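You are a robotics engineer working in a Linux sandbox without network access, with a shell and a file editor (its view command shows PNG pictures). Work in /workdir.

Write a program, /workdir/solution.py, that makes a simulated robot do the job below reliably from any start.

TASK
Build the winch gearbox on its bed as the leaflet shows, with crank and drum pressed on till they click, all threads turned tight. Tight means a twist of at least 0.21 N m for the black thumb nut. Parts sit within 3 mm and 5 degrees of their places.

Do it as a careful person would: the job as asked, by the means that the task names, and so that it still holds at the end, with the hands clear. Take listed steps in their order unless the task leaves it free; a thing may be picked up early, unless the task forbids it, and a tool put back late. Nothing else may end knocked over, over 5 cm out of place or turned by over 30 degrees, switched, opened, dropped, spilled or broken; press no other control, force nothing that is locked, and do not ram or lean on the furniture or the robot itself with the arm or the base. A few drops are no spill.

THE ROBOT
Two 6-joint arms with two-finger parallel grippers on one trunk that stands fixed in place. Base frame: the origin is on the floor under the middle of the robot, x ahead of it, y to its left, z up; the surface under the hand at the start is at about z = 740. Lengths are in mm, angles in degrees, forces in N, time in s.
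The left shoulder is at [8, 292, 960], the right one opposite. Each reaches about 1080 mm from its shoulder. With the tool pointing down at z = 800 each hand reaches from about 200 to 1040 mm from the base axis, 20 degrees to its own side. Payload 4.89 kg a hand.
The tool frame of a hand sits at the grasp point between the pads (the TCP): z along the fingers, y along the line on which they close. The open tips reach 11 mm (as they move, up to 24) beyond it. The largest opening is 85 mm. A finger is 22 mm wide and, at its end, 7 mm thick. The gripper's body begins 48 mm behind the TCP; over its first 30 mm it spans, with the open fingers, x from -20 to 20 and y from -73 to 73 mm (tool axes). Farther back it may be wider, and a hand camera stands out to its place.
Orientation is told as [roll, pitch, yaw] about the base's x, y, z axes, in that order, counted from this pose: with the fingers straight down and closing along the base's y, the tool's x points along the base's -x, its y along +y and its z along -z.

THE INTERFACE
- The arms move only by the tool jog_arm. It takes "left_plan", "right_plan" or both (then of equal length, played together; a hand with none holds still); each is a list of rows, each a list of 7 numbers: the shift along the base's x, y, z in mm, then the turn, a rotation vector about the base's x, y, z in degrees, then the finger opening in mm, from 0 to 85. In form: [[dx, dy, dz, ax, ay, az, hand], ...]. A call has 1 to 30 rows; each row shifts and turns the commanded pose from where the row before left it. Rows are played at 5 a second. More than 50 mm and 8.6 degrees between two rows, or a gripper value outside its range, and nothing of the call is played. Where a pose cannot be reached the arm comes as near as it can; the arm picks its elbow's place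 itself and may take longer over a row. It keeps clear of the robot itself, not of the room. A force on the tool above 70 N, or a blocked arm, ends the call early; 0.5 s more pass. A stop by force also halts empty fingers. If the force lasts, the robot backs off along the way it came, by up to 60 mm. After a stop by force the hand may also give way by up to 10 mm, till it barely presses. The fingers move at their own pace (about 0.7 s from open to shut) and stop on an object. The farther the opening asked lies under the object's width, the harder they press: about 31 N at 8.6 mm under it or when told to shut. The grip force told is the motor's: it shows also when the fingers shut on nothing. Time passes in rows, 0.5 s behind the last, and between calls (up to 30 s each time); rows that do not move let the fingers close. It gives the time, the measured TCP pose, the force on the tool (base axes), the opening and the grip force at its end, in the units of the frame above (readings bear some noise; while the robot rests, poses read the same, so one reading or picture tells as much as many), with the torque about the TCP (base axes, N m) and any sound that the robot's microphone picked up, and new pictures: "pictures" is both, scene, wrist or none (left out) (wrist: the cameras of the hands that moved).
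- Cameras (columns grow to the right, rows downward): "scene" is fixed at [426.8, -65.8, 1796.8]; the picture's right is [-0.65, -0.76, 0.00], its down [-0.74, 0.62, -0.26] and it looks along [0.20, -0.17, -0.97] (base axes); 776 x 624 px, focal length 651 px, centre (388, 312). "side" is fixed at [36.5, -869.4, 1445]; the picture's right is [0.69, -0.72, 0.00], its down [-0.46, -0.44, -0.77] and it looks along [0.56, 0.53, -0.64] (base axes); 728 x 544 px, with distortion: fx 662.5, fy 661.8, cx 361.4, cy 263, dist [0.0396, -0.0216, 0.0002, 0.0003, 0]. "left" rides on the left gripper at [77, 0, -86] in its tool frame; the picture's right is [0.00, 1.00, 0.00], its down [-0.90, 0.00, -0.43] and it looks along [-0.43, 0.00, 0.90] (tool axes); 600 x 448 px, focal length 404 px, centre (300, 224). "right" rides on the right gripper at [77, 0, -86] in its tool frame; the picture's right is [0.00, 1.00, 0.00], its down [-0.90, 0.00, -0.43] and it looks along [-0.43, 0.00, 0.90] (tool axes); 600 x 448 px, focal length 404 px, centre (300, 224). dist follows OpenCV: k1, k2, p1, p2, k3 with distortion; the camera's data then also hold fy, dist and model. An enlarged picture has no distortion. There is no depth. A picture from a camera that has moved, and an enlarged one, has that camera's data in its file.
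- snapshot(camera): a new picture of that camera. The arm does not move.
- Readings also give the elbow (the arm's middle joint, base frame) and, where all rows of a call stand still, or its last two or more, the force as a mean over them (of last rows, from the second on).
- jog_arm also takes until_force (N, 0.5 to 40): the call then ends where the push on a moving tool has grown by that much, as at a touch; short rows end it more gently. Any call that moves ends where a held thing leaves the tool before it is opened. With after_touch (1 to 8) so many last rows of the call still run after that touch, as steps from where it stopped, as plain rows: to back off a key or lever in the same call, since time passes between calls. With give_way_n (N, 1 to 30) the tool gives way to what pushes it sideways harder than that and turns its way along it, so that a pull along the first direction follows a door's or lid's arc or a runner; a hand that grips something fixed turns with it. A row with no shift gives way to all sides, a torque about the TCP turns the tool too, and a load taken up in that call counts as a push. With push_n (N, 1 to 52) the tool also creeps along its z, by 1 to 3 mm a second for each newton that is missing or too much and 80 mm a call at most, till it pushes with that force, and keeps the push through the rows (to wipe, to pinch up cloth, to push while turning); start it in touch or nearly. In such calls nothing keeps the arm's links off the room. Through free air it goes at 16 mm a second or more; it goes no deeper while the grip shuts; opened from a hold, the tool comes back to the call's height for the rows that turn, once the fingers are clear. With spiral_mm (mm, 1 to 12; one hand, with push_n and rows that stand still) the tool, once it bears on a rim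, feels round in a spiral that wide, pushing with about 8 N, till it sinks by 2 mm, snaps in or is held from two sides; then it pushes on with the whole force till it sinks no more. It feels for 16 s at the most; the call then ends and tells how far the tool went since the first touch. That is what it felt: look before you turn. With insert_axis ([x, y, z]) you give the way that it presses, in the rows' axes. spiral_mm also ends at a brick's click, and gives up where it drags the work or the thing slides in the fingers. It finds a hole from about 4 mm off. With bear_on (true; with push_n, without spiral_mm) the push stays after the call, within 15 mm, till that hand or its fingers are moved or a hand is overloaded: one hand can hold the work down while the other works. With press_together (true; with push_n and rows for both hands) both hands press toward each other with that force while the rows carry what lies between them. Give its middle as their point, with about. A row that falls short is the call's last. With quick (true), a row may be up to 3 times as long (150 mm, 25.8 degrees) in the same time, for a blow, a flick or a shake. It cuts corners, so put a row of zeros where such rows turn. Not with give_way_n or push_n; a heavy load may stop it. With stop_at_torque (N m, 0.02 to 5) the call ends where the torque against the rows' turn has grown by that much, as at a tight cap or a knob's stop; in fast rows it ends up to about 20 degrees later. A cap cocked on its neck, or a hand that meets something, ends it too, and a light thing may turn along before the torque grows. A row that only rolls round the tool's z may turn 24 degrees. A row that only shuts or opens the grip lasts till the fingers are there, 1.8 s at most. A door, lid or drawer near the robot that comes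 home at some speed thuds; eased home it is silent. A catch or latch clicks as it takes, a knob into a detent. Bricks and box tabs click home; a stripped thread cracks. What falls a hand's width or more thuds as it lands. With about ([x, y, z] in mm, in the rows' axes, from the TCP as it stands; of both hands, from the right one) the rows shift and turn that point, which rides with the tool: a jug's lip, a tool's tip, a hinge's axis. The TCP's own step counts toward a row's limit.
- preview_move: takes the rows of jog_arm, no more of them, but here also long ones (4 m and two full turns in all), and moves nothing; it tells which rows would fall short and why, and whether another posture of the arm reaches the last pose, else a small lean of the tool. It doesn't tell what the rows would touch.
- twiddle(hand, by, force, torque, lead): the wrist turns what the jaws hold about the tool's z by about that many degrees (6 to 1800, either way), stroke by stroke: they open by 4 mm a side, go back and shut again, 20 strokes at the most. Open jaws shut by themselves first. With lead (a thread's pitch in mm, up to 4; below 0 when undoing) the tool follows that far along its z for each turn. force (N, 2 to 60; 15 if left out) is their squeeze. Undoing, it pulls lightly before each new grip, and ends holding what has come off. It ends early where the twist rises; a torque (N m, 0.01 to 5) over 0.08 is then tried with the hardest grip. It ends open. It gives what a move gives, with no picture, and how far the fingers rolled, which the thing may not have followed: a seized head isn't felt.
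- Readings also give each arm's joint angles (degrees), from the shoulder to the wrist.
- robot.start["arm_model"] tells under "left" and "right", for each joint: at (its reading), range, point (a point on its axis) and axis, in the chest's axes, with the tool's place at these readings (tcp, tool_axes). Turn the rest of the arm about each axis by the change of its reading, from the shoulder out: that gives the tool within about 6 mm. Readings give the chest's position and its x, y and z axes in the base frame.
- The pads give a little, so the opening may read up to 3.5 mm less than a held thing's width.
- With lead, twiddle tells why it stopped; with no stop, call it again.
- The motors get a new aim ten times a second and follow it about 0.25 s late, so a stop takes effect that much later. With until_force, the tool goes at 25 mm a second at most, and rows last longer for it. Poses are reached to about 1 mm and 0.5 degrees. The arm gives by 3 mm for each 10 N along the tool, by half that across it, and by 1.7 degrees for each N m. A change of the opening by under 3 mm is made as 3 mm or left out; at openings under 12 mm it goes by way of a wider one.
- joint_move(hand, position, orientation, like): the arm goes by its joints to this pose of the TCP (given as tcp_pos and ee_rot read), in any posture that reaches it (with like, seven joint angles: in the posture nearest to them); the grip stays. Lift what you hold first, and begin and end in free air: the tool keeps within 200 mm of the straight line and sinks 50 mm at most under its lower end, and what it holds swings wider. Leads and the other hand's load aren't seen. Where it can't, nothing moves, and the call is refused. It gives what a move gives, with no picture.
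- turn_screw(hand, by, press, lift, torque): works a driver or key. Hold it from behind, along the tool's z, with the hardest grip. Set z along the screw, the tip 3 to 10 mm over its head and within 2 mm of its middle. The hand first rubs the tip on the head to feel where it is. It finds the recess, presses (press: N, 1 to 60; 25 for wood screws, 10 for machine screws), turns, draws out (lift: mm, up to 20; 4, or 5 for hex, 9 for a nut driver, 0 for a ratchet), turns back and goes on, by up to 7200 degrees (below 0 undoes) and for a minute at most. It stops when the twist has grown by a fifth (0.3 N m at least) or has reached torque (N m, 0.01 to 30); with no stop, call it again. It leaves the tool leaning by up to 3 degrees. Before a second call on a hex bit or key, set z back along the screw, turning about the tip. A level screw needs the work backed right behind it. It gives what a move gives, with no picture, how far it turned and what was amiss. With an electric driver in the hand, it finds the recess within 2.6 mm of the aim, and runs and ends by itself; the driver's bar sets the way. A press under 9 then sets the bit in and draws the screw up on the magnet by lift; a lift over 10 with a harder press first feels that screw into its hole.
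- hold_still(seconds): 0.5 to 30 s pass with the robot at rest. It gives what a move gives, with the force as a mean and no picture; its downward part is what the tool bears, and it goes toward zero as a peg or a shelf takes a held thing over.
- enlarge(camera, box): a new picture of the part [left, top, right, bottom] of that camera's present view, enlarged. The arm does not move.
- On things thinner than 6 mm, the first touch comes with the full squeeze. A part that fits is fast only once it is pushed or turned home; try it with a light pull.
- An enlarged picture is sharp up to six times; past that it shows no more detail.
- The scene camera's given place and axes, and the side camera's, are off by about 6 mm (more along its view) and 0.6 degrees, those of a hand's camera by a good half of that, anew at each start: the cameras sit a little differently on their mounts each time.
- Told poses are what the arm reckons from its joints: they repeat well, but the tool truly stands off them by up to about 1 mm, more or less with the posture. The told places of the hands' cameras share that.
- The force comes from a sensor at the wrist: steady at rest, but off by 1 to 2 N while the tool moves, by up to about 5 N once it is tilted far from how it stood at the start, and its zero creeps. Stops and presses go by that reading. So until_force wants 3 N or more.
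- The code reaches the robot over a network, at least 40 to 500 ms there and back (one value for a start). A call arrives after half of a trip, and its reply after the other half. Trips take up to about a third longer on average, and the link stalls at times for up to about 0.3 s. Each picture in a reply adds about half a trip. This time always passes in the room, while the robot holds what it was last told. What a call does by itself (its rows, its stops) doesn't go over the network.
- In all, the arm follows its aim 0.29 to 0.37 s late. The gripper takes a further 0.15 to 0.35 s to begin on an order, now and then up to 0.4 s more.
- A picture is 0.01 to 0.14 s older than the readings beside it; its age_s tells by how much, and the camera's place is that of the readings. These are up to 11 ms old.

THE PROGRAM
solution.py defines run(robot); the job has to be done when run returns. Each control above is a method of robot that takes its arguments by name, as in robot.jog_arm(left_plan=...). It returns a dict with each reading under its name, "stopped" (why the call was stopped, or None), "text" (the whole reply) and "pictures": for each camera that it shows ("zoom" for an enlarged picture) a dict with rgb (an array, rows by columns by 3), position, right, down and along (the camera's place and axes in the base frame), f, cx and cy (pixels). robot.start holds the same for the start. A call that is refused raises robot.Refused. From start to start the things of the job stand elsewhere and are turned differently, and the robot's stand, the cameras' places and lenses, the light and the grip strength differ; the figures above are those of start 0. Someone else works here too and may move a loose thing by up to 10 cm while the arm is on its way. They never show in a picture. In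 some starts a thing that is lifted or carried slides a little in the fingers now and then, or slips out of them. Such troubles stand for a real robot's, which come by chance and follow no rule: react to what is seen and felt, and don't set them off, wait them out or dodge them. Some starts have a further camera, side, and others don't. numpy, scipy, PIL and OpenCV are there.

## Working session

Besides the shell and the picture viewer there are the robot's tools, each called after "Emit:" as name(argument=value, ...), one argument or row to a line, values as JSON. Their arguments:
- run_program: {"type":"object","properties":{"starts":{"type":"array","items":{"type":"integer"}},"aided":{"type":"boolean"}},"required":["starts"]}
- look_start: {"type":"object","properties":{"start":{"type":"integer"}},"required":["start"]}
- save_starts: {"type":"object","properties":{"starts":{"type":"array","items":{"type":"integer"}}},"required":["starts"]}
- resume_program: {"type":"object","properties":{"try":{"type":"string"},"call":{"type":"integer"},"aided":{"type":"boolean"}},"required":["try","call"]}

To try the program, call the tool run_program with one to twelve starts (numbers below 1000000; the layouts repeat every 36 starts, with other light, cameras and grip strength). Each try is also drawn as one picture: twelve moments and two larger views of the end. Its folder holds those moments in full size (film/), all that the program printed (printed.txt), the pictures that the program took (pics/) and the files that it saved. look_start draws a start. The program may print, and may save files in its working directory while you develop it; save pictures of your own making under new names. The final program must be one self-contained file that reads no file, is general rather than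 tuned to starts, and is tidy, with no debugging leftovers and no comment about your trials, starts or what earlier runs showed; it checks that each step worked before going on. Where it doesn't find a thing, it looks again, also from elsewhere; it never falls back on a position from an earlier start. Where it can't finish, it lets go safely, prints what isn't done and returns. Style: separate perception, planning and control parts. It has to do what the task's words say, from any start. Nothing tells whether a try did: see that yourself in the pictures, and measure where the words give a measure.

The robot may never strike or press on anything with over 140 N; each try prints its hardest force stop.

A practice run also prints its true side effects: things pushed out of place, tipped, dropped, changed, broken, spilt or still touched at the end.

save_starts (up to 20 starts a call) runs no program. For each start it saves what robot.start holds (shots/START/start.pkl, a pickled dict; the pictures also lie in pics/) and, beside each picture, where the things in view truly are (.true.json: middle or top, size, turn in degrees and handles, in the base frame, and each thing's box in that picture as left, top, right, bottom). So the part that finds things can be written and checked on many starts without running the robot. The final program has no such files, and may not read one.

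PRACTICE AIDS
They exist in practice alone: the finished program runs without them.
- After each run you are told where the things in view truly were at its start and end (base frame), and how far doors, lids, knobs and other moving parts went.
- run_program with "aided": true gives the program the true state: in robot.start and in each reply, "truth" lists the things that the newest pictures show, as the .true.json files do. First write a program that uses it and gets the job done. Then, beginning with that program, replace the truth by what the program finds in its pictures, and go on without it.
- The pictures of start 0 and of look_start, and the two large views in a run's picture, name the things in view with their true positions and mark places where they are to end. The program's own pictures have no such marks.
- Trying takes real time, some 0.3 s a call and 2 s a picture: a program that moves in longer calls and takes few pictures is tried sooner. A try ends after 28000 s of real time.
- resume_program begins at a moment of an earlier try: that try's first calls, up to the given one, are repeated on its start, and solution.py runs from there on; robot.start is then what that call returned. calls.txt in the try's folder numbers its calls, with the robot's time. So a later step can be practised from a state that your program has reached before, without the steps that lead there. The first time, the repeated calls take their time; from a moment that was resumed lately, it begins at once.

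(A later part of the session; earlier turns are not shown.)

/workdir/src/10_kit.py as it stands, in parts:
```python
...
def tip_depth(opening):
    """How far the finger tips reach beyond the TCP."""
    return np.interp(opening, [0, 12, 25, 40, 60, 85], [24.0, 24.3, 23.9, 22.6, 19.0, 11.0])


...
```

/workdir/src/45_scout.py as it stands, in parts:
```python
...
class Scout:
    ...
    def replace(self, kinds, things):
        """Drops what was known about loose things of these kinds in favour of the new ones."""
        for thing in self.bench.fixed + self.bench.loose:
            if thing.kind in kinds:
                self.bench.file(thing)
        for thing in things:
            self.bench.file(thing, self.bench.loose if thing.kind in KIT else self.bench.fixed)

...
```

```bash
cd /workdir && cat src/30_plan.py
```

```text
# ======================================================================================
# Planning: reach and room
# ======================================================================================

TIGHT, EASY, WIDE = 2.5, 7.0, 13.0    # sideways margins round obstacles
HEADROOM = 10.0                       # kept over obstacles on the way
TRAVEL_HEIGHT = 62.0                  # over the bench, where no loose part stands higher
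BACK_OFF = 75.0                       # from a grip to the place from which the hand looks at it
RELEASE_GAP = 10.0                    # by which the fingers open to let go
DROP_HEIGHT = 3.0                     # from which a part may settle on the bench
DOME = np.vstack([-UP, circle(0.6, -0.8, 8), circle(0.92, -0.38, 12)])


def arm_posture(hand, stances):
    """For each stance: whether the arm reaches it, points along its wrist and forearm, and the
    yaw that the stance has when the last joint stays within its range."""
    axes = tool_axes(stances)
    wrist = stances[:, :3] - HAND_LENGTH * axes[:, :, 2] - SHOULDERS[hand]
    swing = np.arcsin(np.clip(WRIST_OFFSETS[hand] / np.hypot(wrist[:, 0], wrist[:, 1]), -1, 1))
    azimuth = np.degrees(np.arctan2(wrist[:, 1], wrist[:, 0]) - swing)
    side = heading(azimuth + 90)
    pivot = np.cross(axes[:, :, 2], side)
    bend = np.linalg.norm(pivot, axis=1, keepdims=True)
    pivot /= np.maximum(bend, 1e-6)
    knuckle = wrist - WRIST_LINK * pivot
    cuff = knuckle - WRIST_OFFSETS[hand] * side
    span = np.linalg.norm(cuff, axis=1, keepdims=True)
    along = (UPPER_ARM ** 2 - FOREARM ** 2 + span ** 2) / (2 * span)
    elbow = (along * cuff + np.sqrt(np.maximum(UPPER_ARM ** 2 - along ** 2, 0)) * np.cross(cuff, side)) / span
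    twist = np.degrees(np.arctan2((pivot * axes[:, :, 1]).sum(1), -(pivot * axes[:, :, 0]).sum(1)))
    reached = ((span[:, 0] > 210) & (span[:, 0] < 813) & (bend[:, 0] > 0.35) & (np.abs(twist) < 168)
               & ((cuff * heading(azimuth)).sum(1) > 120))
    links = np.stack([knuckle, (knuckle + cuff) / 2] + [cuff + t * (elbow - cuff) for t in (0, 0.2, 0.4, 0.6)], 1)
    return reached, links + SHOULDERS[hand], azimuth - twist + wrapped(stances[:, YAW] - azimuth + twist)


def unwound(hand, stance):
    return np.append(stance[:YAW], arm_posture(hand, np.array([stance], float))[2])


def backed_off(stances, by):
    stances = np.array(stances, float)
    stances[..., :3] -= by * tool_axes(stances)[..., 2]
    return stances


def between(start, goal):
    """Stances closely spaced on the straight way."""
    count = int(max(np.linalg.norm((goal - start)[:3]) / 12, np.linalg.norm((goal - start)[3:]) / 5)) + 2
    return np.linspace(start, goal, count)


def surface_points(bodies, spacing):
    points = []
    for body in bodies:
        hull, n = ConvexHull(body), int(np.ptp(body, axis=0).max() / spacing) + 1
        weights = np.array([(i, j, n - i - j) for i in range(n + 1) for j in range(n + 1 - i)]) / n
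        dense = (weights @ body[hull.simplices]).reshape(-1, 3)
        points += [body[hull.vertices], dense[np.unique(np.round(dense / spacing), axis=0, return_index=True)[1]]]
    return np.vstack(points)


@cache
def finger_points(opening):
    bodies = finger_bodies(opening)
    return np.vstack([surface_points(bodies[:2], 7), surface_points(bodies[2:], 13)])


@cache
def wrist_points():
    return surface_points(WRIST_BODIES, 22)


@cache
def part_points(kind):
    return surface_points(kind.bodies, 10)


class Relief:
    """The height of all that stands on the bench, on a grid."""
    LOW, STEP, SHAPE = np.array([0.0, -1200.0]), 2.0, (800, 1200)

    def __init__(self, table, things):
        self.table, self.heights, self._grown = table, np.full(self.SHAPE, table, np.float32), {}
        for thing in things:
            for body in thing.bodies():
                self._add(body)

    def _cells(self, points):
        cells = np.rint((points[..., :2] - self.LOW) / self.STEP).astype(int)
        return np.clip(cells[..., 0], 0, self.SHAPE[0] - 1), np.clip(cells[..., 1], 0, self.SHAPE[1] - 1)

    def _add(self, body):
        (i0, i1), (j0, j1) = self._cells(np.array([body.min(0), body.max(0)]))
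        places = self.LOW + self.STEP * grid(np.arange(i0, i1 + 1), np.arange(j0, j1 + 1))
        faces = ConvexHull(body).equations
        slopes = np.where(np.abs(faces[:, 2]) < 1e-6, 1e-6, faces[:, 2])
        limits = -(places @ faces[:, :2].T + faces[:, 3]) / slopes
        top, bottom = limits[:, slopes > 0].min(1), limits[:, slopes < 0].max(1)
        window = self.heights[i0:i1 + 1, j0:j1 + 1]
        window[:] = np.maximum(window, np.where(top >= bottom, top, -np.inf).reshape(window.shape))

    def under(self, points, margin):
        """The greatest height within the margin round each point."""
        if margin not in self._grown:
            cells = np.arange(-int(margin / self.STEP), int(margin / self.STEP) + 1) * self.STEP
            self._grown[margin] = cv2.dilate(self.heights, np.uint8(np.hypot(cells, cells[:, None]) <= margin + 0.5))
        return self._grown[margin][self._cells(points)]

    def gap(self, stances, points, margin, floor=0.0):
        """For each stance, how far the tool with these points of its frame could still sink."""
        placed = points @ tool_axes(stances).swapaxes(1, 2) + stances[:, None, :3]
        return (placed[..., 2] - np.maximum(self.under(placed, margin), self.table + floor)).min(1)

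    def arm_gap(self, hand, stances, margin):
        """The same for wrist, hand camera and forearm."""
        links = (arm_posture(hand, stances)[1][:, :, None] + 56 * DOME).reshape(len(stances), -1, 3)
        return np.minimum((links[..., 2] - self.under(links, margin)).min(1), self.gap(stances, wrist_points(), margin))

    def route(self, hand, start, goal, points):
        """Stances that lead up, across and down from start to goal, clear of everything."""
        start, goal = unwound(hand, start), unwound(hand, goal)
        near = np.append(start[:3] + goal[:3] + SHOULDERS[hand] * [0.5, 0.5, 0], start[3:] + goal[3:]) / [2.5, 2.5, 2, 2, 2, 2]
        detours = [[], [np.append(start[:3], goal[3:])], [np.append(goal[:3], start[3:])], [near],
                   [np.append(near[:3], start[3:]), np.append(near[:3], goal[3:])]]
        for margin, detour in itertools.product((WIDE, EASY), detours):
            way = [start]
            for a, b in zip([start, *detour], [*detour, goal]):
                leg = between(a, b)
                gap = np.minimum(self.gap(leg, points, margin, TRAVEL_HEIGHT), self.arm_gap(hand, leg, margin))
                if gap.min() < HEADROOM:
                    height = (leg[:, 2] - gap)[gap < HEADROOM].max() + HEADROOM
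                    a, b = (raised(end, max(height - end[2], 0)) for end in (a, b))
                way += [a, b]
            way.append(goal)
            if all(arm_posture(hand, between(a, b)[1:])[0].all() or np.allclose(a, b) for a, b in zip(way, way[1:])):
                return way[1:]
        raise Trouble(f"no free way for the {hand} hand")

    def viewpoint(self, hand, target, distance, yaw, slant):
        """A stance from which the hand camera sees the target over the finger tips, as nearly as
        can be from that distance, towards that yaw and that far from straight down."""
        aim = CAMERA_TILT / 2
        options = grid(aim - slant + np.arange(-48, 25, 6), yaw + np.arange(-180, 180, 15), distance * np.array([1, 1.25, 1.6, 2]))
        stances = np.column_stack([np.zeros((len(options), 4)), options[:, :2]])
        axes = tool_axes(stances)
        rays = axes @ [-np.sin(np.radians(aim)), 0, np.cos(np.radians(aim))]
        stances[:, :3] = target - options[:, 2:] * rays - axes @ CAMERA_AT
        costs = (np.abs(options[:, 0] - aim + slant) + 0.5 * np.abs(options[:, 1] - yaw) + 40 * (options[:, 2] / distance))
        usable = arm_posture(hand, stances)[0] & (np.abs(options[:, 0]) < 50)
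        for k in np.flatnonzero(usable)[np.argsort(costs[usable])]:
            stance = stances[k:k + 1]
            if min(self.gap(stance, finger_points(FULL_OPENING), WIDE, TRAVEL_HEIGHT),
                   self.arm_gap(hand, stance, WIDE)) > HEADROOM:
                return stance[0], costs[k]
        return None, np.inf


# ======================================================================================
# Planning: how to take a part and where to put it
# ======================================================================================

@dataclass
class Grip:
    tool: Pose      # in the part's frame
    lean: float
    rolled: bool
    cost: float


@dataclass
class Transfer:
    hand: str
    grip: Pose      # the tool in the part's frame
    opening: float
    goal: Pose      # of the part
    seats: bool     # whether the goal is its seat


@cache
def possible_grips(kind):
    """All ways in which the pads can hold the part without touching the rest of it, best first."""
    tilts = [(lean, 0) for lean in np.arange(-60, 61, 7.5)] + [(0, roll) for roll in (-18, -12, -6, 6, 12, 18)]
    hulls = [ConvexHull(body).equations for body in kind.bodies]
    fingers = np.vstack([finger_points(kind.width + gap) for gap in (4, 12, 24)])
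    axis = np.outer(np.linspace(*kind.zone, 41), UP)
    depth, grips = tip_depth(kind.width), []
    for (lean, roll), side, offset, rise in itertools.product(tilts, kind.sides, (0, -4.5, 4.5, -9, 9), (0, 3, -3, 6, 10, -8)):
        axes = tool_axes([0, 0, 0, roll, lean, side])
        corner = (PAD_HALF_WIDTH * abs(axes[2, 0]) + offset * axes[2, 0] + kind.width / 2 * abs(axes[2, 1]))
        tool = Pose(UP * (kind.tips + rise + corner) - axes @ [offset, 0, depth], axes)
        x, _, z = tool.inverse()(axis).T
        bite = np.mean((np.abs(x) <= PAD_HALF_WIDTH - 1) & (z <= depth) & (z >= depth - PAD_LENGTH)) * np.ptp(kind.zone)
        placed = tool(fingers)
        if bite >= 3.5 and all((placed @ faces[:, :3].T + faces[:, 3]).max(1).min() > 1 for faces in hulls):
            twist = min(abs(wrapped(side, 180)), 30)
            cost = abs(lean) + 3 * abs(roll) + twist + abs(rise) + 0.3 * abs(offset) + 3 * max(10 - bite, 0)
            grips.append(Grip(tool, lean, roll != 0, cost))
    return sorted(grips, key=lambda grip: grip.cost)


def stances_for(poses, grip):
    tools = [pose @ grip for pose in poses]
    angles = Rotation.from_matrix([tool.axes @ FINGERS_DOWN for tool in tools]).as_euler("xyz", degrees=True)
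    return np.column_stack([[tool.at for tool in tools], angles])


def alike(kind, pose):
    """The poses in which the part looks just as in this one."""
    return [pose @ Pose.level([0, 0, 0], turn) for turn in np.arange(0, 360, kind.period or 15)]


def stance_costs(relief, hand, stances, kind, opening):
    """How awkward it is to grip or let go in each stance; infinite where it cannot be done."""
    costs = np.full(len(stances), np.inf)
    usable = np.flatnonzero(tool_axes(stances)[:, 2, 2] < -0.42)
    for lift in (lambda s: s, lambda s: backed_off(s, BACK_OFF), lambda s: raised(s, TRAVEL_HEIGHT + 2 * HEADROOM)):
        usable = usable[arm_posture(hand, lift(stances[usable]))[0]] if len(usable) else usable
    for width, back in ((opening, 0), (kind.width, 0), (opening, 25), (opening, 50), (opening, BACK_OFF)):
        if len(usable):
            placed = backed_off(stances[usable], back)
            usable = usable[(relief.gap(placed, finger_points(width), TIGHT) > 0.4) & (relief.arm_gap(hand, placed, EASY) > 5)]
    if len(usable):
        cramped = sum(relief.gap(stances[usable], finger_points(opening), margin) < 0.4 for margin in (EASY, WIDE))
        costs[usable] = 15 * cramped + 15 * (relief.arm_gap(hand, stances[usable], WIDE) < 2 * HEADROOM)
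    return costs


def free_spots(relief, spots, near):
    """Of these bare spots, some with room all round and within easy reach of the right hand."""
    reach = np.linalg.norm((spots - SHOULDERS["right"])[:, :2], axis=1)
    spots = spots[(reach > 400) & (reach < 820) & (relief.under(spots, 52) <= relief.table + 1)]
    spots, chosen = spots[np.argsort(np.linalg.norm(spots - near, axis=1))], []
    for spot in spots:
        if all(np.linalg.norm(spot - other) > 45 for other in chosen):
            chosen.append(spot)
    return chosen[:25]


def standing(thing, spots, axes, relief):
    """Poses of the thing on the bench at these spots, tilted like `axes`, in which it touches nothing."""
    points, poses = part_points(thing.kind), []
    for spot, yaw in itertools.product(spots, np.arange(0, 360, 30)):
        pose = Pose(np.zeros(3), turned(UP * yaw) @ axes)
        pose = pose.shifted(spot - pose(UP * thing.kind.height / 2) * [1, 1, 0] - UP * pose(points)[:, 2].min())
        if relief.under(pose(points), WIDE).max() <= relief.table + 1:
            poses.append(pose)
    return poses


def plan_transfer(relief, thing, seat_pose, spots, yaw_now, rng=None):
    """Brings the thing to its seat if the right hand can do that in one go. Otherwise either hand
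    sets it down upright within easy reach, or at least in the open. With rng the choice varies."""
    kind, sources = thing.kind, alike(thing.kind, thing.pose)

    def options():
        steepest = 60 if kind is AXLE else 23
        yield ["right"], alike(kind, seat_pose), lambda grip: abs(grip.lean) <= steepest and not grip.rolled
        near = free_spots(relief, spots, thing.middle)
        if kind is not AXLE:
            yield ["right", "left"], standing(thing, near, np.eye(3), relief), lambda grip: True
        if not thing.upright:
            yield ["right", "left"], standing(thing, near, thing.pose.axes, relief), lambda grip: True

    def noisy(costs):
        return costs + (rng.uniform(0, 20, len(costs)) if rng else 0)

    for stage, (hands, goals, allowed) in enumerate(options()):
        best = (np.inf, None)
        for grip, hand, gap in itertools.product(filter(allowed, possible_grips(kind)), hands, (22, 10)):
            cost = grip.cost + 25 * (hand == "left") + 20 * (gap < 22)
            if cost >= best[0] or not goals:
                continue
            picks = stances_for(sources, grip.tool)
            pick_costs = noisy(stance_costs(relief, hand, picks, kind, kind.width + gap))
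            if cost + pick_costs.min() >= best[0]:
                continue
            places = raised(stances_for(goals, grip.tool), 0 if stage == 0 else DROP_HEIGHT)
            place_costs = noisy(stance_costs(relief, hand, places, kind, kind.width + RELEASE_GAP))
            place_costs += 0.02 * np.linalg.norm(places[:, :3] - thing.middle, axis=1) * (stage > 0)
            pick_yaws, place_yaws = arm_posture(hand, picks)[2], arm_posture(hand, places)[2]
            totals = (cost + (pick_costs + 0.02 * np.abs(pick_yaws - yaw_now))[:, None] + place_costs
                      + 0.04 * np.abs(pick_yaws[:, None] - place_yaws))
            i, j = np.unravel_index(np.argmin(totals), totals.shape)
            if totals[i, j] < best[0]:
                best = (totals[i, j], Transfer(hand, thing.pose.inverse() @ sources[i] @ grip.tool, kind.width + gap,
                                               goals[j] @ sources[i].inverse() @ thing.pose, stage == 0))
        if best[1]:
            return best[1]
    raise Trouble(f"no way to take the {kind.name}")


def settled_hold(measured, grip):
    """The part's pose in the tool frame once the pads have centred and squared it."""
    error = measured @ grip
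    lean = Rotation.from_matrix(error.axes).as_rotvec(degrees=True)[1]
    return Pose(error.at * [1, 0, 1], turned([0, lean, 0])) @ grip.inverse()
```

```bash
cd /workdir && cat src/40_arm.py src/45_scout.py src/50_job.py
```

```text
# ======================================================================================
# Control: the arms
# ======================================================================================

ROW_SHIFT, ROW_TURN, MOST_ROWS = 45.0, 7.5, 30
FEELING_STEP, FEELING_FORCE = 3.0, 8.0


def rows_through(stances):
    poses = [tool_pose(stance) for stance in stances]
    return [[*(b.at - a.at), *Rotation.from_matrix(b.axes @ a.axes.T).as_rotvec(degrees=True)]
            for a, b in zip(poses, poses[1:])]


def gentle_legs(start, goal, pace):
    """Lists of rows for the straight way; each starts and ends gently and fits into one call."""
    length = max(np.linalg.norm((goal - start)[:3]) / ROW_SHIFT, np.linalg.norm((goal - start)[3:]) / ROW_TURN) / pace
    pieces = int(np.ceil(length / (MOST_ROWS - 4)))
    ends = np.linspace(start, goal, pieces + 1)
    count = int(np.ceil(length / max(pieces, 1))) + 2
    steps = np.minimum(np.minimum(np.arange(1, count + 1), np.arange(count, 0, -1)), 3)
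    shares = np.append(0, np.cumsum(steps)) / steps.sum()
    return [rows_through(a + shares[:, None] * (b - a)) for a, b in zip(ends, ends[1:])]


class Arm:
    """One arm with its gripper and its camera."""

    def __init__(self, robot, hand):
        self.robot, self.hand, self.reading = robot, hand, robot.start
        self.opening, self.heard = FULL_OPENING, ""
        self.lens = robot.start["pictures"][hand]
        self.camera = self.pose.inverse() @ camera_pose(self.lens)
        self.mount, self.gains = Pose(np.zeros(3)), white_balance(self.lens["rgb"], np.ones(3))

    @property
    def stance(self):
        return unwound(self.hand, np.append(self.reading[f"{self.hand}_tcp_pos"], self.reading[f"{self.hand}_ee_rot"]))

    @property
    def pose(self):
        return tool_pose(self.stance)

    @property
    def width(self):
        return self.reading[f"{self.hand}_width"]

    def call(self, control, **given):
        """Runs a control, and gives the reason why it stopped early, if it did."""
        try:
            self.reading = getattr(self.robot, control)(**given)
        except self.robot.Refused as refusal:
            raise Trouble(f"{control} was refused: {refusal}")
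        self.heard += f" {self.reading.get('heard') or ''}"
        return self.reading["stopped"]

    def jog(self, rows, **options):
        plan = [[*map(float, row), float(self.opening)] for row in rows]
        return self.call("jog_arm", **{f"{self.hand}_plan": plan}, **options)

    def follow(self, way, pace=1.0):
        """Moves through free air along these stances."""
        corners, calls = [self.stance], [[]]
        for stance in way:
            if np.abs(stance - corners[-1]).max() > 0.2:
                corners.append(stance)
        for leg in (leg for a, b in zip(corners, corners[1:]) for leg in gentle_legs(a, b, pace)):
            if len(calls[-1]) + len(leg) >= MOST_ROWS:
                calls.append([])
            calls[-1] += leg
        for rows in calls:
            stopped = self.jog(rows + [np.zeros(6)])
            if stopped:
                raise Trouble(stopped)
        if np.linalg.norm((self.stance - corners[-1])[:3]) > 4:
            raise Trouble(f"the {self.hand} hand did not get where it was sent")

    def feel(self, goal):
        """Moves slowly towards the goal till it touches something. Gives the way that is left."""
        start, goal = self.stance, unwound(self.hand, goal)
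        count = int(np.clip(np.linalg.norm((goal - start)[:3]) / FEELING_STEP, 1, MOST_ROWS))
        self.jog(rows_through(np.linspace(start, goal, count + 1)), until_force=FEELING_FORCE)
        return np.linalg.norm((self.stance - goal)[:3])

    def press(self, force, turns, **options):
        """Pushes straight down with that force for as many rows as there are turns about the upright."""
        self.jog([[0, 0, 0, 0, 0, turn] for turn in turns], push_n=force, insert_axis=[0, 0, -1], **options)

    def grip(self, opening):
        self.opening = min(opening, FULL_OPENING)
        self.jog([np.zeros(6)])

    def back_off(self, by=BACK_OFF):
        self.follow([backed_off(self.stance, by)], pace=0.5)

    def look(self, point=None, size=0.0):
        """A new view: the whole picture, or the part that shows so many mm round the point."""
        whole = np.array(self.lens["rgb"].shape[1::-1])
        corner, extent = np.zeros(2), whole
        if point is not None:
            camera = self.pose @ self.camera @ self.mount
            extent = whole * np.clip(size * self.lens["f"] / np.linalg.norm(point - camera.at) / whole[1], 0.25, 1)
            corner = np.clip(project(self.lens, camera, point) - extent / 2, 0, whole - extent)
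        window = [int(round(value)) for value in (*corner, *(corner + extent))]
        picture = self.robot.enlarge(camera=self.hand, box=window)["pictures"]["zoom"]
        if point is None:
            self.gains = white_balance(picture["rgb"], self.gains)
        fingers = [self.pose(body) for body in finger_bodies(self.width, 0.5)]
        return View(picture, self.mount, white_balance(picture["rgb"], self.gains), fingers)


@dataclass
class Bench:
    """What is known about the things on the bench."""
    bed: Pose = field(default_factory=lambda: Pose.level(UP * BENCH_TOP))
    fixed: list = field(default_factory=list)
    loose: list = field(default_factory=list)
    fitted: list = field(default_factory=list)
    missing: list = field(default_factory=list)     # each with the pose in which it was last known
    spots: np.ndarray = None

    @property
    def table(self):
        return self.bed.at[2]

    def things(self, but=None):
        return [thing for thing in self.fixed + self.loose + self.fitted if thing is not but]

    def relief(self, but=None):
        return Relief(self.table, self.things(but))

    def file(self, thing, under=None):
        """Moves the thing to that list, or takes it out of all."""
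        for things in (self.fixed, self.loose, self.fitted, self.missing):
            things[:] = [other for other in things if other is not thing] + [thing] * (things is under)


class Hands:
    """Moves either arm about the bench while the other one waits out of the way."""

    def __init__(self, robot, bench):
        self.arms, self.bench = {hand: Arm(robot, hand) for hand in ("left", "right")}, bench

    def travel(self, arm, stance, load=None):
        """`load` is the held thing, with its pose in the tool frame."""
        points = [finger_points(round(arm.width))]
        points.append(load.pose(part_points(load.kind)) if load else finger_points(round(arm.opening)))
        arm.follow(self.bench.relief().route(arm.hand, arm.stance, stance, np.vstack(points)), 0.7 if load else 1.0)

    def park(self, but=None):
        for hand, arm in self.arms.items():
            if hand != but and np.abs(arm.stance - PARKED[hand]).max() > 10:
                self.travel(arm, PARKED[hand])

    def send(self, hand, stance, opening):
        self.park(but=hand)
        arm = self.arms[hand]
        arm.opening = min(opening, FULL_OPENING)
        self.travel(arm, stance)
        return arm
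# ======================================================================================
# Control: looking round
# ======================================================================================

SURVEY_DISTANCE = 430.0
SURVEY = [("left", x, 540) for x in (260, 20, -220)] + [("right", -220, 170), ("right", -220, -270), ("right", 20, -270),
                                                        ("right", 260, -270), ("right", 260, 170), ("right", 20, 170)]
# Distance, yaw and slant of the views of the bed from which each hand camera is calibrated.
CALIBRATION = {"right": [(280, 0, 12), (190, -90, 12), (200, -150, 12), (190, 0, 30), (180, 0, 0), (190, 90, 12), (200, 150, 12)],
               "left": [(330, -45, 40), (200, -45, 40), (220, -100, 30), (220, 10, 30)]}


class Scout:
    """Carries the hand cameras about, and keeps what is known of the bench up to date."""

    def __init__(self, hands, bench):
        self.hands, self.bench = hands, bench

    def view(self, target, distance, yaw=0.0, slant=0.0, size=None, hands=("right", "left")):
        """A list with one view of the target; empty if no hand gets to see it."""
        relief = self.bench.relief()
        options = [(*relief.viewpoint(hand, target, distance, yaw, slant), hand) for hand in hands]
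        stance, cost, hand = min(options, key=lambda option: option[1] + 25 * (option[2] == "left"))
        if stance is None:
            return []
        try:
            arm = self.hands.send(hand, stance, FULL_OPENING)
        except Trouble:
            return []
        return [arm.look(target, size) if size else arm.look()]

    def survey(self, shift=(0, 0, 0)):
        """Views of the whole workplace, by hand."""
        views = {"left": [], "right": []}
        for hand, x, y in SURVEY:
            views[hand] += self.view(self.bench.bed.at + [x, y, 0] + shift, SURVEY_DISTANCE, hands=[hand])
        return views

    def explore(self):
        """Finds the bed, what stands round it, and the parts; calibrates the hand cameras on the way."""
        bench = self.bench
        bench.fixed = [Thing(Kind("unseen", "", [box([200, -1100, 0], [1500, 1100, 275])]), bench.bed)]
        self.hands.park()
        bench.bed = self.look_for_bed()
        surveys = self.survey()
        views = surveys["left"] + surveys["right"]
        self.note_fixtures(views)
        for hand in ("right", "left"):
            mount = self.calibrate_hand(hand)
            for view in surveys[hand]:
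                view.remount(mount)
        self.note_fixtures(views)
        chart = self.chart(views)
        bench.spots = find_bare_spots(chart, bench.table)
        self.note_bridge(chart)
        self.note_rack(chart)
        for kinds in ([SHORT_SPACER, LONG_SPACER, PINION, DOUBLE_GEAR, DRUM_GEAR, CRANK, DRUM], [NUT]):
            bench.loose += find_parts(views, kinds, bench.table, bench.things())

    def look_for_bed(self):
        views = []
        for x, y in itertools.product((650, 850, 450), (-300, 50, -600)):
            views += self.view(np.array([x, y, BENCH_TOP]), SURVEY_DISTANCE, slant=10, hands=["right"])
            bed = find_bed(views, BENCH_TOP) if views else None
            if bed:
                return bed
        raise Trouble("the bed is not found")

    def calibrate_hand(self, hand):
        arm, views = self.hands.arms[hand], []
        for farther in (0, 40):
            for distance, yaw, slant in CALIBRATION[hand]:
                views += self.view(self.bench.bed([0, 0, BUSH_TOP]), distance + farther, yaw, slant, 150, [hand])
            try:
                arm.mount, self.bench.bed = calibrate(views, self.bench.bed, hand == "left")
                return arm.mount
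            except Trouble as trouble:
                print(f"{hand} camera: {trouble}")
        if hand == "right":
            raise Trouble("the right hand camera cannot be calibrated")
        return arm.mount

    def chart(self, views):
        return Chart(views, self.bench.bed.at + [-340, -600, 0], self.bench.bed.at + [440, 560, 0])

    def note_fixtures(self, views):
        bed = self.bench.bed
        self.bench.fixed = [Thing(kind, bed) for kind in BED] + find_leaflets(views, bed) + find_clutter(views, bed)

    def replace(self, kinds, things):
        """Drops what was known about loose things of these kinds in favour of the new ones."""
        for thing in self.bench.fixed + self.bench.loose:
            if thing.kind in kinds:
                self.bench.file(thing)
        for thing in things:
            self.bench.file(thing, self.bench.loose if thing.kind in KIT else self.bench.fixed)

    def note_bridge(self, chart):
        pose = find_bridge(chart, self.bench.table + REST.height)
        if pose:
            self.replace([BRIDGE, REST], [Thing(BRIDGE, pose), Thing(REST, pose.shifted(-UP * REST.height))])

    def note_rack(self, chart):
        pose, filled = find_rack(chart, self.bench.table, self.wanted(AXLE))
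        if pose:
            self.replace([RACK, AXLE], [Thing(RACK, pose)] + [Thing(AXLE, pose @ Pose.level([RACK_SLOTS[k], 0, RACK_FLOOR]))
                                                              for k in filled])

    def wanted(self, kind):
        return KIT[kind] - sum(thing.kind is kind for thing in self.bench.fitted)

    def known(self, kind):
        return [thing for thing in self.bench.loose if thing.kind is kind]

    def find(self, kind):
        """The loose parts of this kind, after a search for any that went missing."""
        lost = [thing for thing in self.bench.missing if thing.kind is kind]
        for thing in lost:
            self.bench.file(thing)
            place = np.append(thing.middle[:2], self.bench.table)
            self.search(kind, self.view(place, 340, 0, 5) + self.view(place, 340, 90, 5))
        for shift in ([0, 0, 0], [-90, 110, 0]):
            if len(self.known(kind)) < (self.wanted(kind) if lost else 1):
                self.search(kind, sum(self.survey(shift).values(), []))
                lost = []
        if not self.known(kind):
            raise Trouble(f"no {kind.name} is found")
        return self.known(kind)

    def search(self, kind, views):
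        bench = self.bench
        if kind is AXLE:
            self.note_rack(self.chart(views))
        elif kind is BRIDGE:
            self.note_bridge(self.chart(views))
        else:
            found = find_parts(views, [kind], bench.table, bench.things())
            bench.loose += found[:self.wanted(kind) - len(self.known(kind))]

    def height_on_pin(self, thing, rises):
        """By how much the thing sits over the pose in which it is believed to be; None if it is gone.
        The right hand has just backed off from it."""
        kind = thing.kind
        views = [self.hands.arms["right"].look(thing.pose(UP * kind.height), view_size(kind))]
        rise = sight_on_pin(views, kind, thing.pose, rises)
        if rise is None or abs(rise) > SEATED:
            for yaw in (0, 100, -100):
                views += self.view(thing.pose(UP * kind.height), 180, yaw, 25, view_size(kind), ["right"])
            rise = sight_on_pin(views, kind, thing.pose, rises)
        return rise


def view_size(kind):
    """How many mm a close view of such a part should show."""
    return 45 + 2 * max(abs(x) + radius for x, _, radius in kind.rings)
# ======================================================================================
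# Control: the job
# ======================================================================================

ATTEMPTS = 9
SEATED = 2.5                          # how far over its seat a part may seem to sit
WIGGLE = [3] * 4 + [-3] * 8 + [3] * 4  # degrees a row, to let gear teeth find their gaps
PRESSING_FORCES = (30, 38, 46)


class Builder:
    """Takes the parts to their seats, one step of the leaflet after the other."""

    def __init__(self, robot):
        self.bench = Bench()
        self.hands = Hands(robot, self.bench)
        self.scout = Scout(self.hands, self.bench)
        self.to_do = list(STEPS)
        self.rng = np.random.default_rng(0)
        self.held = None    # arm, thing and its pose in the tool frame

    def build(self):
        self.scout.explore()
        while self.to_do:
            self.fit(self.to_do[0])
            print(f"done: {self.to_do.pop(0).title}")

    def fit(self, seat):
        thing, failures = None, 0
        for _ in range(ATTEMPTS):
            try:
                thing = thing if thing in self.bench.fitted else self.bring(seat, failures > 1)
                if thing:
                    if seat.home:
                        (self.screw if seat.kind is NUT else self.press_home)(thing, seat)
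                    return
            except Trouble as trouble:
                print(f"{seat.title}: {trouble}")
                failures += 1
                self.let_go()
        raise Trouble(f"gave up on the {seat.title}")

    def bring(self, seat, vary):
        """Moves a part to its seat and gives it, or moves it to a handier place and gives None."""
        bench = self.bench
        thing = min(self.scout.find(seat.kind), key=lambda thing: np.linalg.norm(thing.middle - SHOULDERS["right"]))
        transfer = plan_transfer(bench.relief(but=thing), thing, seat.pose(bench.bed, seat.rest), bench.spots,
                                 self.hands.arms["right"].stance[YAW], self.rng if vary else None)
        self.pick(thing, transfer)
        if not transfer.seats:
            return self.set_down(transfer.goal)
        self.insert(seat, transfer.goal)
        rise = self.scout.height_on_pin(thing, np.arange(-10 if seat.home else -3, 22, 0.5))
        if rise is None:
            bench.file(thing, bench.missing)
            raise Trouble("it is not on its seat")
        thing.pose = thing.pose.shifted(UP * rise * (abs(rise) > SEATED))
        if rise > SEATED:
            bench.file(thing, bench.loose)
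            raise Trouble(f"it sits {rise:.0f} mm too high")
        return thing

    def pick(self, thing, transfer):
        bench, kind = self.bench, thing.kind
        grasp = stance_of(thing.pose @ transfer.grip)
        arm = self.hands.send(transfer.hand, backed_off(grasp, BACK_OFF), transfer.opening)
        bench.file(thing, bench.missing)
        pose = sight(arm.look(thing.middle, view_size(kind) + kind.height / 2), thing, bench.things())
        if not pose:
            raise Trouble("it is no longer where it was seen")
        thing.pose = pose
        grasp = unwound(arm.hand, stance_of(pose @ transfer.grip))
        arm.follow([backed_off(grasp, 40)], pace=0.5)
        if arm.feel(grasp) > 3:
            arm.back_off()
            raise Trouble("the fingers met something on the way down")
        arm.grip(0)
        if abs(arm.width - kind.width) > 4:
            arm.grip(transfer.opening)
            arm.back_off()
            raise Trouble("the fingers did not close on it")
        bench.file(thing)
        self.held = (arm, thing, settled_hold(arm.pose.inverse() @ pose, transfer.grip))

    def carry(self, goal, over):
        """Takes the held part to that height over the goal, and looks how it now sits in the fingers.
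        Gives the stance that brings it to the goal."""
        arm, thing, hold = self.held
        self.hands.travel(arm, raised(stance_of(goal @ hold.inverse()), over), Thing(thing.kind, hold))
        self.check_grip()
        view = arm.look((arm.pose @ hold)(UP * thing.kind.height), view_size(thing.kind) - 15)
        hold = sight_held(view, thing.kind, arm.pose, hold)
        self.held = (arm, thing, hold)
        return unwound(arm.hand, stance_of(goal @ hold.inverse()))

    def check_grip(self):
        arm, thing, _ = self.held
        if arm.width < thing.kind.width - 5:
            raise Trouble("it slipped out of the fingers")

    def release(self, pose, under):
        arm, thing, _ = self.held
        self.check_grip()
        arm.grip(thing.kind.width + RELEASE_GAP)
        self.held, thing.pose = None, pose
        self.bench.file(thing, under)
        arm.back_off()

    def set_down(self, goal):
        stance = self.carry(goal, 26)
        self.held[0].feel(raised(stance, -6))
        self.release(goal, self.bench.loose)

    def insert(self, seat, goal):
        arm, thing, _ = self.held
        way = seat.entry - seat.rest
        home = self.carry(goal, way + 14)
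        arm.follow([raised(home, way + 4)], pace=0.3)
        for attempt in range(5):
            arm.feel(np.array([*(arm.stance if attempt else home)[:2], home[2] - 4, *home[3:]]))
            self.check_grip()
            left = arm.stance[2] - home[2]
            if left < SEATED - 0.5:
                return self.release(goal, self.bench.fitted)
            if left > way - 2.5 and attempt:
                arm.press(10, [0] * 5, spiral_mm=5)
            else:
                pin = (goal.at - arm.pose.at) * [1, 1, 0]
                arm.press(10, WIGGLE if thing.kind.toothed else [0] * 8, about=pin.tolist())
        raise Trouble("it does not go on to its seat")

    def screw(self, nut, seat):
        """Turns the nut down its stud till the twist rises to NUT_TORQUE."""
        grasp = self.stance_over(nut, NUT.tips, NUT.width + RELEASE_GAP, but=nut)
        arm = self.hands.send("right", raised(grasp, 25), NUT.width + RELEASE_GAP)
        arm.feel(grasp)
        stopped = None
        for _ in range(6):
            stopped = stopped or arm.call("twiddle", hand="right", by=1800, lead=THREAD_PITCH, torque=NUT_TORQUE)
        arm.grip(NUT.width + RELEASE_GAP)
        arm.back_off()
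        nut.pose = seat.pose(self.bench.bed, seat.home)
        rise = self.scout.height_on_pin(nut, np.arange(-3, 14, 0.5))
        if rise is None:
            self.bench.file(nut, self.bench.missing)
            raise Trouble("it came off its stud")
        if rise > SEATED or "torque asked" not in (stopped or ""):
            nut.pose = nut.pose.shifted(UP * max(rise, 0))
            raise Trouble(f"it is not tight yet ({stopped})")

    def press_home(self, thing, seat):
        """Presses on the part with shut finger tips till it clicks."""
        touch = self.stance_over(thing, thing.kind.height + 1, 0)
        arm = self.hands.send("right", raised(touch, 20), 0)
        arm.feel(raised(touch, -6))
        for force in PRESSING_FORCES:
            if "snap" not in arm.heard:
                arm.press(force, [0] * 10)
        arm.back_off()
        if "snap" not in arm.heard:
            raise Trouble("no click was heard")
        arm.heard = ""

    def stance_over(self, thing, tips, opening, but=None):
        """The upright stance of the right hand with its tips that high over the thing's foot,
        turned so that it has room."""
        relief, now = self.bench.relief(but), self.hands.arms["right"].stance[YAW]
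        at = thing.pose.at + UP * (tips + tip_depth(opening))
        stances = grid(at[:1], at[1:2], at[2:], [0], [0], now + np.arange(-180, 180, 15))
        reached, _, yaws = arm_posture("right", stances)
        cramped = sum(relief.gap(stances, finger_points(opening), margin) < 0 for margin in (TIGHT, EASY))
        return unwound("right", stances[np.argmin(1000 * ~reached + 200 * cramped + np.abs(yaws - now))])

    def let_go(self):
        """Puts a held part back where it came from; one that has slipped out counts as missing."""
        if not self.held:
            return
        arm, thing, hold = self.held
        try:
            self.check_grip()
            self.set_down(thing.pose)
        except Trouble:
            if self.held:
                thing.pose = arm.pose @ hold
                self.bench.file(thing, self.bench.missing)
                self.held = None
                arm.grip(thing.kind.width + RELEASE_GAP)


def run(robot):
    builder = Builder(robot)
    try:
        builder.build()
    except Trouble as trouble:
        print(f"{trouble}. Not done: {', '.join(seat.title for seat in builder.to_do)}")
    try:
        builder.hands.park()
    except Trouble as trouble:
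        print(f"the hands are not parked: {trouble}")
```

```bash
cd /workdir && cat dev/load.py dev/rec.py dev/t_plan.py; ls runs; ls shots/0 shots/0/*; cat shots/0/pics/*scene*.true.json 2>/dev/null | head -c 3000
```

```text
import pickle, cv2, glob, sys, numpy as np
np.set_printoptions(precision=2, suppress=True, linewidth=170)
def core():
    ns = {'__name__': 'core'}
    import types
    m = types.ModuleType('core'); sys.modules['core'] = m
    for f in sorted(glob.glob('/workdir/src/*.py')):
        exec(compile(open(f).read(), f, 'exec'), m.__dict__)
    return m
def load(run, pics=True):
    f = open(glob.glob(f'/workdir/runs/{run}*/rec.pkl')[0], 'rb'); out = []
    while True:
        try: x = pickle.load(f)
        except Exception: break
        if pics:
            for p in x[3]['pictures'].values(): p['rgb'] = cv2.imdecode(p['rgb'], 1)
        out.append(x)
    return out
def sheet(ims, cols, name='/workdir/dev/t.png', scale=1.0):
    ims = [cv2.resize(i, None, fx=scale, fy=scale, interpolation=cv2.INTER_AREA) for i in ims]
    h = max(i.shape[0] for i in ims); w = max(i.shape[1] for i in ims)
    ims = [np.pad(i, ((0, h - i.shape[0]), (0, w - i.shape[1]), (0, 0))) for i in ims]
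    while len(ims) % cols: ims.append(ims[0] * 0)
    cv2.imwrite(name, np.vstack([np.hstack(ims[i:i + cols]) for i in range(0, len(ims), cols)])[..., ::-1])


# ---------------------------------------------------------------- dev-only recorder
import pickle as _pickle, os as _os


class Recorder:
    def __init__(self, robot):
        self._robot, self.Refused, self.start, self._n = robot, robot.Refused, robot.start, 0
        self._file = open('rec.pkl', 'wb')
        self._save('start', {}, robot.start)

    def _save(self, name, given, reply):
        r = dict(reply)
        r['pictures'] = {c: dict(p, rgb=cv2.imencode('.jpg', p['rgb'], [cv2.IMWRITE_JPEG_QUALITY, 96, cv2.IMWRITE_JPEG_SAMPLING_FACTOR, cv2.IMWRITE_JPEG_SAMPLING_FACTOR_444])[1]) for c, p in reply.get('pictures', {}).items()}
        _pickle.dump((self._n, name, given, r, dict(NOTE)), self._file)
        self._file.flush()

    def __getattr__(self, name):
        def call(**given):
            self._n += 1
            reply = getattr(self._robot, name)(**given)
            self._save(name, given, reply)
            return reply
        return call


NOTE = {}
import sys; sys.path.insert(0,'dev')
from load import *
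c=core(); globals().update({k:v for k,v in c.__dict__.items() if not k.startswith('__')})
import json,time
K = {'steel axle': AXLE, 'short spacer': SHORT_SPACER, 'long spacer': LONG_SPACER, 'crank pinion': PINION, 'double gear': DOUBLE_GEAR, 'drum gear': DRUM_GEAR, 'bearing bridge': BRIDGE, 'black thumb nut': NUT, 'hand crank': CRANK, 'string drum': DRUM}
t0=time.time()
for k in K.values(): g=possible_grips(k); print(k.name,len(g),g[0].tool.at.round(1),g[0].cost,end='; ')
print(time.time()-t0, len(finger_points(30)), len(wrist_points()))
for s in range(36):
    T=[]
    for f in glob.glob(f'shots/{s}/pics/*.true.json'):
        for t in json.load(open(f))['things']:
            if not any(u['name']==t['name'] and u['centre']==t['centre'] for u in T): T.append(t)
    print(s,[(t['name'][:9],t['centre'][:2],t['yaw']) for t in T if t['name'] not in K and 'block' not in t['name'] and 'rest' not in t['name']], sum(t['name'] in K for t in T))
003_start0
004_start0
005_start0
006_start0
007_start0
008_start0
009_start0
009_start14
009_start21
009_start26
009_start3
009_start32
010_start0
011_start0
012_start1
012_start11
012_start13
012_start15
012_start16
012_start2
012_start3
012_start4
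012_start5
012_start6
012_start7
012_start9
shots/0/start.pkl

shots/0:
pics
start.pkl

shots/0/pics:
000_left.json
000_left.png
000_left.true.json
000_right.json
000_right.png
000_right.true.json
000_scene.json
000_scene.png
000_scene.true.json
000_side.json
000_side.png
000_side.true.json
{"time_s": 0.0, "things": [{"name": "steel axle", "centre": [592.0, -49.0, 775.0], "size": [8.0, 8.0, 60.0], "yaw": -119.0, "tilt": 0, "foot_top_z": [745.0, 805.0], "box": [310, 418, 318, 426]}, {"name": "steel axle", "centre": [577.0, -75.0, 775.0], "size": [8.0, 8.0, 60.0], "yaw": -119.0, "tilt": 0, "foot_top_z": [745.0, 805.0], "box": [329, 414, 337, 422]}, {"name": "steel axle", "centre": [563.0, -102.0, 775.0], "size": [8.0, 8.0, 60.0], "yaw": -119.0, "tilt": 0, "foot_top_z": [745.0, 805.0], "box": [349, 410, 356, 419]}, {"name": "steel axle", "centre": [549.0, -128.0, 775.0], "size": [8.0, 8.0, 60.0], "yaw": -119.0, "tilt": 0, "foot_top_z": [745.0, 805.0], "box": [368, 406, 374, 415]}, {"name": "short spacer", "centre": [490.0, -681.0, 745.0], "size": [16.0, 16.0, 10.0], "yaw": 144.0, "tilt": 0, "foot_top_z": [740.0, 750.0], "box": [633, 229, 645, 239]}, {"name": "long spacer", "centre": [570.0, -562.0, 750.0], "size": [16.0, 16.0, 20.0], "yaw": -104.0, "tilt": 0, "foot_top_z": [740.0, 760.0], "box": [553, 234, 565, 247]}, {"name": "crank pinion", "centre": [823.0, -28.0, 767.0], "size": [30.0, 28.0, 55.0], "yaw": -109.0, "tilt": 0, "foot_top_z": [740.0, 795.0], "box": [209, 313, 230, 335]}, {"name": "double gear", "centre": [481.0, -205.0, 749.0], "size": [54.0, 54.0, 19.0], "yaw": 157.0, "tilt": 0, "foot_top_z": [740.0, 759.0], "box": [419, 398, 453, 432]}, {"name": "double gear", "centre": [773.0, -129.0, 749.0], "size": [54.0, 54.0, 19.0], "yaw": -67.0, "tilt": 0, "foot_top_z":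 [740.0, 759.0], "box": [271, 295, 304, 326]}, {"name": "drum gear", "centre": [743.0, -32.0, 757.0], "size": [54.0, 54.0, 35.0], "yaw": -10.0, "tilt": 0, "foot_top_z": [740.0, 775.0], "box": [235, 343, 269, 377]}, {"name": "bearing bridge", "centre": [768.0, -388.0, 756.0], "size": [248.0, 30.0, 8.0], "yaw": -96.0, "tilt": 0, "foot_top_z": [752.0, 760.0], "box": [342, 175, 470, 263]}, {"name": "black thumb nut", "centre": [501.0, -624.0, 747.0], "size": [30.0, 30.0, 14.0], "yaw": -153.0, "tilt": 0, "foot_top_z": [740.0, 754.0], "box": [603, 239, 622, 257]}, {"name": "black thumb nut", "centre": [692.0, -736.0, 747.0], "size": [30.0, 30.0, 14.0], "yaw": -21.0, "tilt": 0, "foot_top_z": [740.0, 754.0], "box": [571, 127, 590, 144]}, {"name": "hand crank", "centre": [518.0, -423.0, 760.0], "size": [44.0, 24.0, 40.0], "yaw": 123.0, "tilt": 0, "foot_top_z": [740.0, 780.0], "box": [513, 298, 530, 324]}, {"name": "string drum", "centre": [787.0, -590.0, 754.0], "size": [42.0, 42.0, 28.0], "yaw": 1.0, "tilt": 0, "foot_top_z": [740.0, 768.0], "box": [473, 130, 499, 159]}, {"name": "red thumb nut", "centre": [717.0, 210.0, 855.0], "size": [30.0, 30.0, 14.0], "yaw": -90.0, "tilt": 0, "foot_top_z": [848.0, 862.0]}]}
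```

View /workdir/start0/pics/000_scene.png

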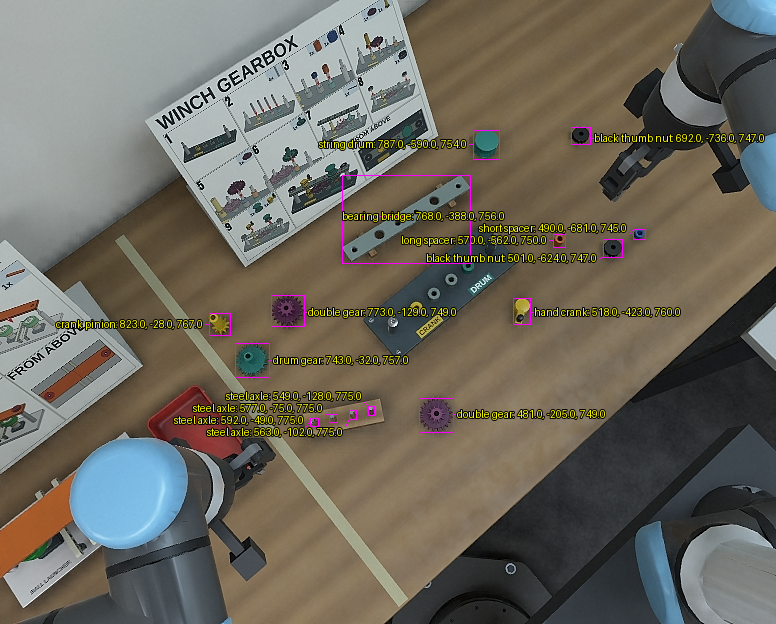

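```bash
cd /workdir && python3 - <<'E'
import re
s=open('src/30_plan.py').read()
s=s.replace("""    depth, grips = tip_depth(kind.width), []
""","""    depth, full_bite, grips = tip_depth(kind.width), min(kind.zone[1] - max(kind.zone[0], kind.tips), 10), []
""")
s=s.replace("3 * max(10 - bite, 0)","3 * max(full_bite - bite, 0)")
open('src/30_plan.py','w').write(s)
E
python3 dev/t_plan.py 2>&1 | head -60
```

```text
axle 434 [ 0.   0.  56.2] 0.0; short spacer 250 [ 0.   0.  26.7] 0.0; long spacer 458 [ 0.   0.  26.7] 0.0; crank pinion 440 [ 0.   0.  52.2] 0.0; double gear 92 [ 0.   0.  34.1] 0.0; drum gear 375 [ 0.   0.  36.2] 0.0; bridge 307 [-0.  -0.  21.5] 0.0; thumb nut 309 [ 0.   0.  26.6] 0.0; crank 1868 [ 0.   0.  26.9] 0.0; drum 478 [ 0.   0.  23.7] 0.0; 6.945894718170166 446 278
0 [('red thumb', [717.0, 210.0], -90.0)] 15
1 [] 15
2 [] 15
3 [('red thumb', [617.0, 310.0], -90.0)] 15
4 [] 15
5 [] 15
6 [('gearbox l', [861.0, -317.0], -92.0)] 15
7 [] 15
8 [] 15
9 [('red thumb', [917.0, 310.0], -90.0)] 15
10 [] 15
11 [('red thumb', [917.0, 210.0], -90.0)] 15
12 [] 15
13 [('red thumb', [617.0, 310.0], -90.0)] 15
14 [] 15
15 [('red thumb', [717.0, 310.0], -90.0)] 15
16 [('red thumb', [817.0, 310.0], -90.0)] 15
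17 [('red thumb', [617.0, 310.0], -90.0)] 15
18 [] 15
19 [('red thumb', [817.0, 260.0], -90.0)] 15
20 [] 15
21 [] 15
22 [('red thumb', [717.0, 310.0], -90.0)] 15
23 [] 15
24 [('red thumb', [617.0, 310.0], -90.0)] 15
25 [] 15
26 [] 15
27 [] 15
28 [] 15
29 [('red thumb', [817.0, 310.0], -90.0)] 15
30 [] 15
31 [] 15
32 [] 15
33 [] 15
34 [] 15
35 [] 15
```

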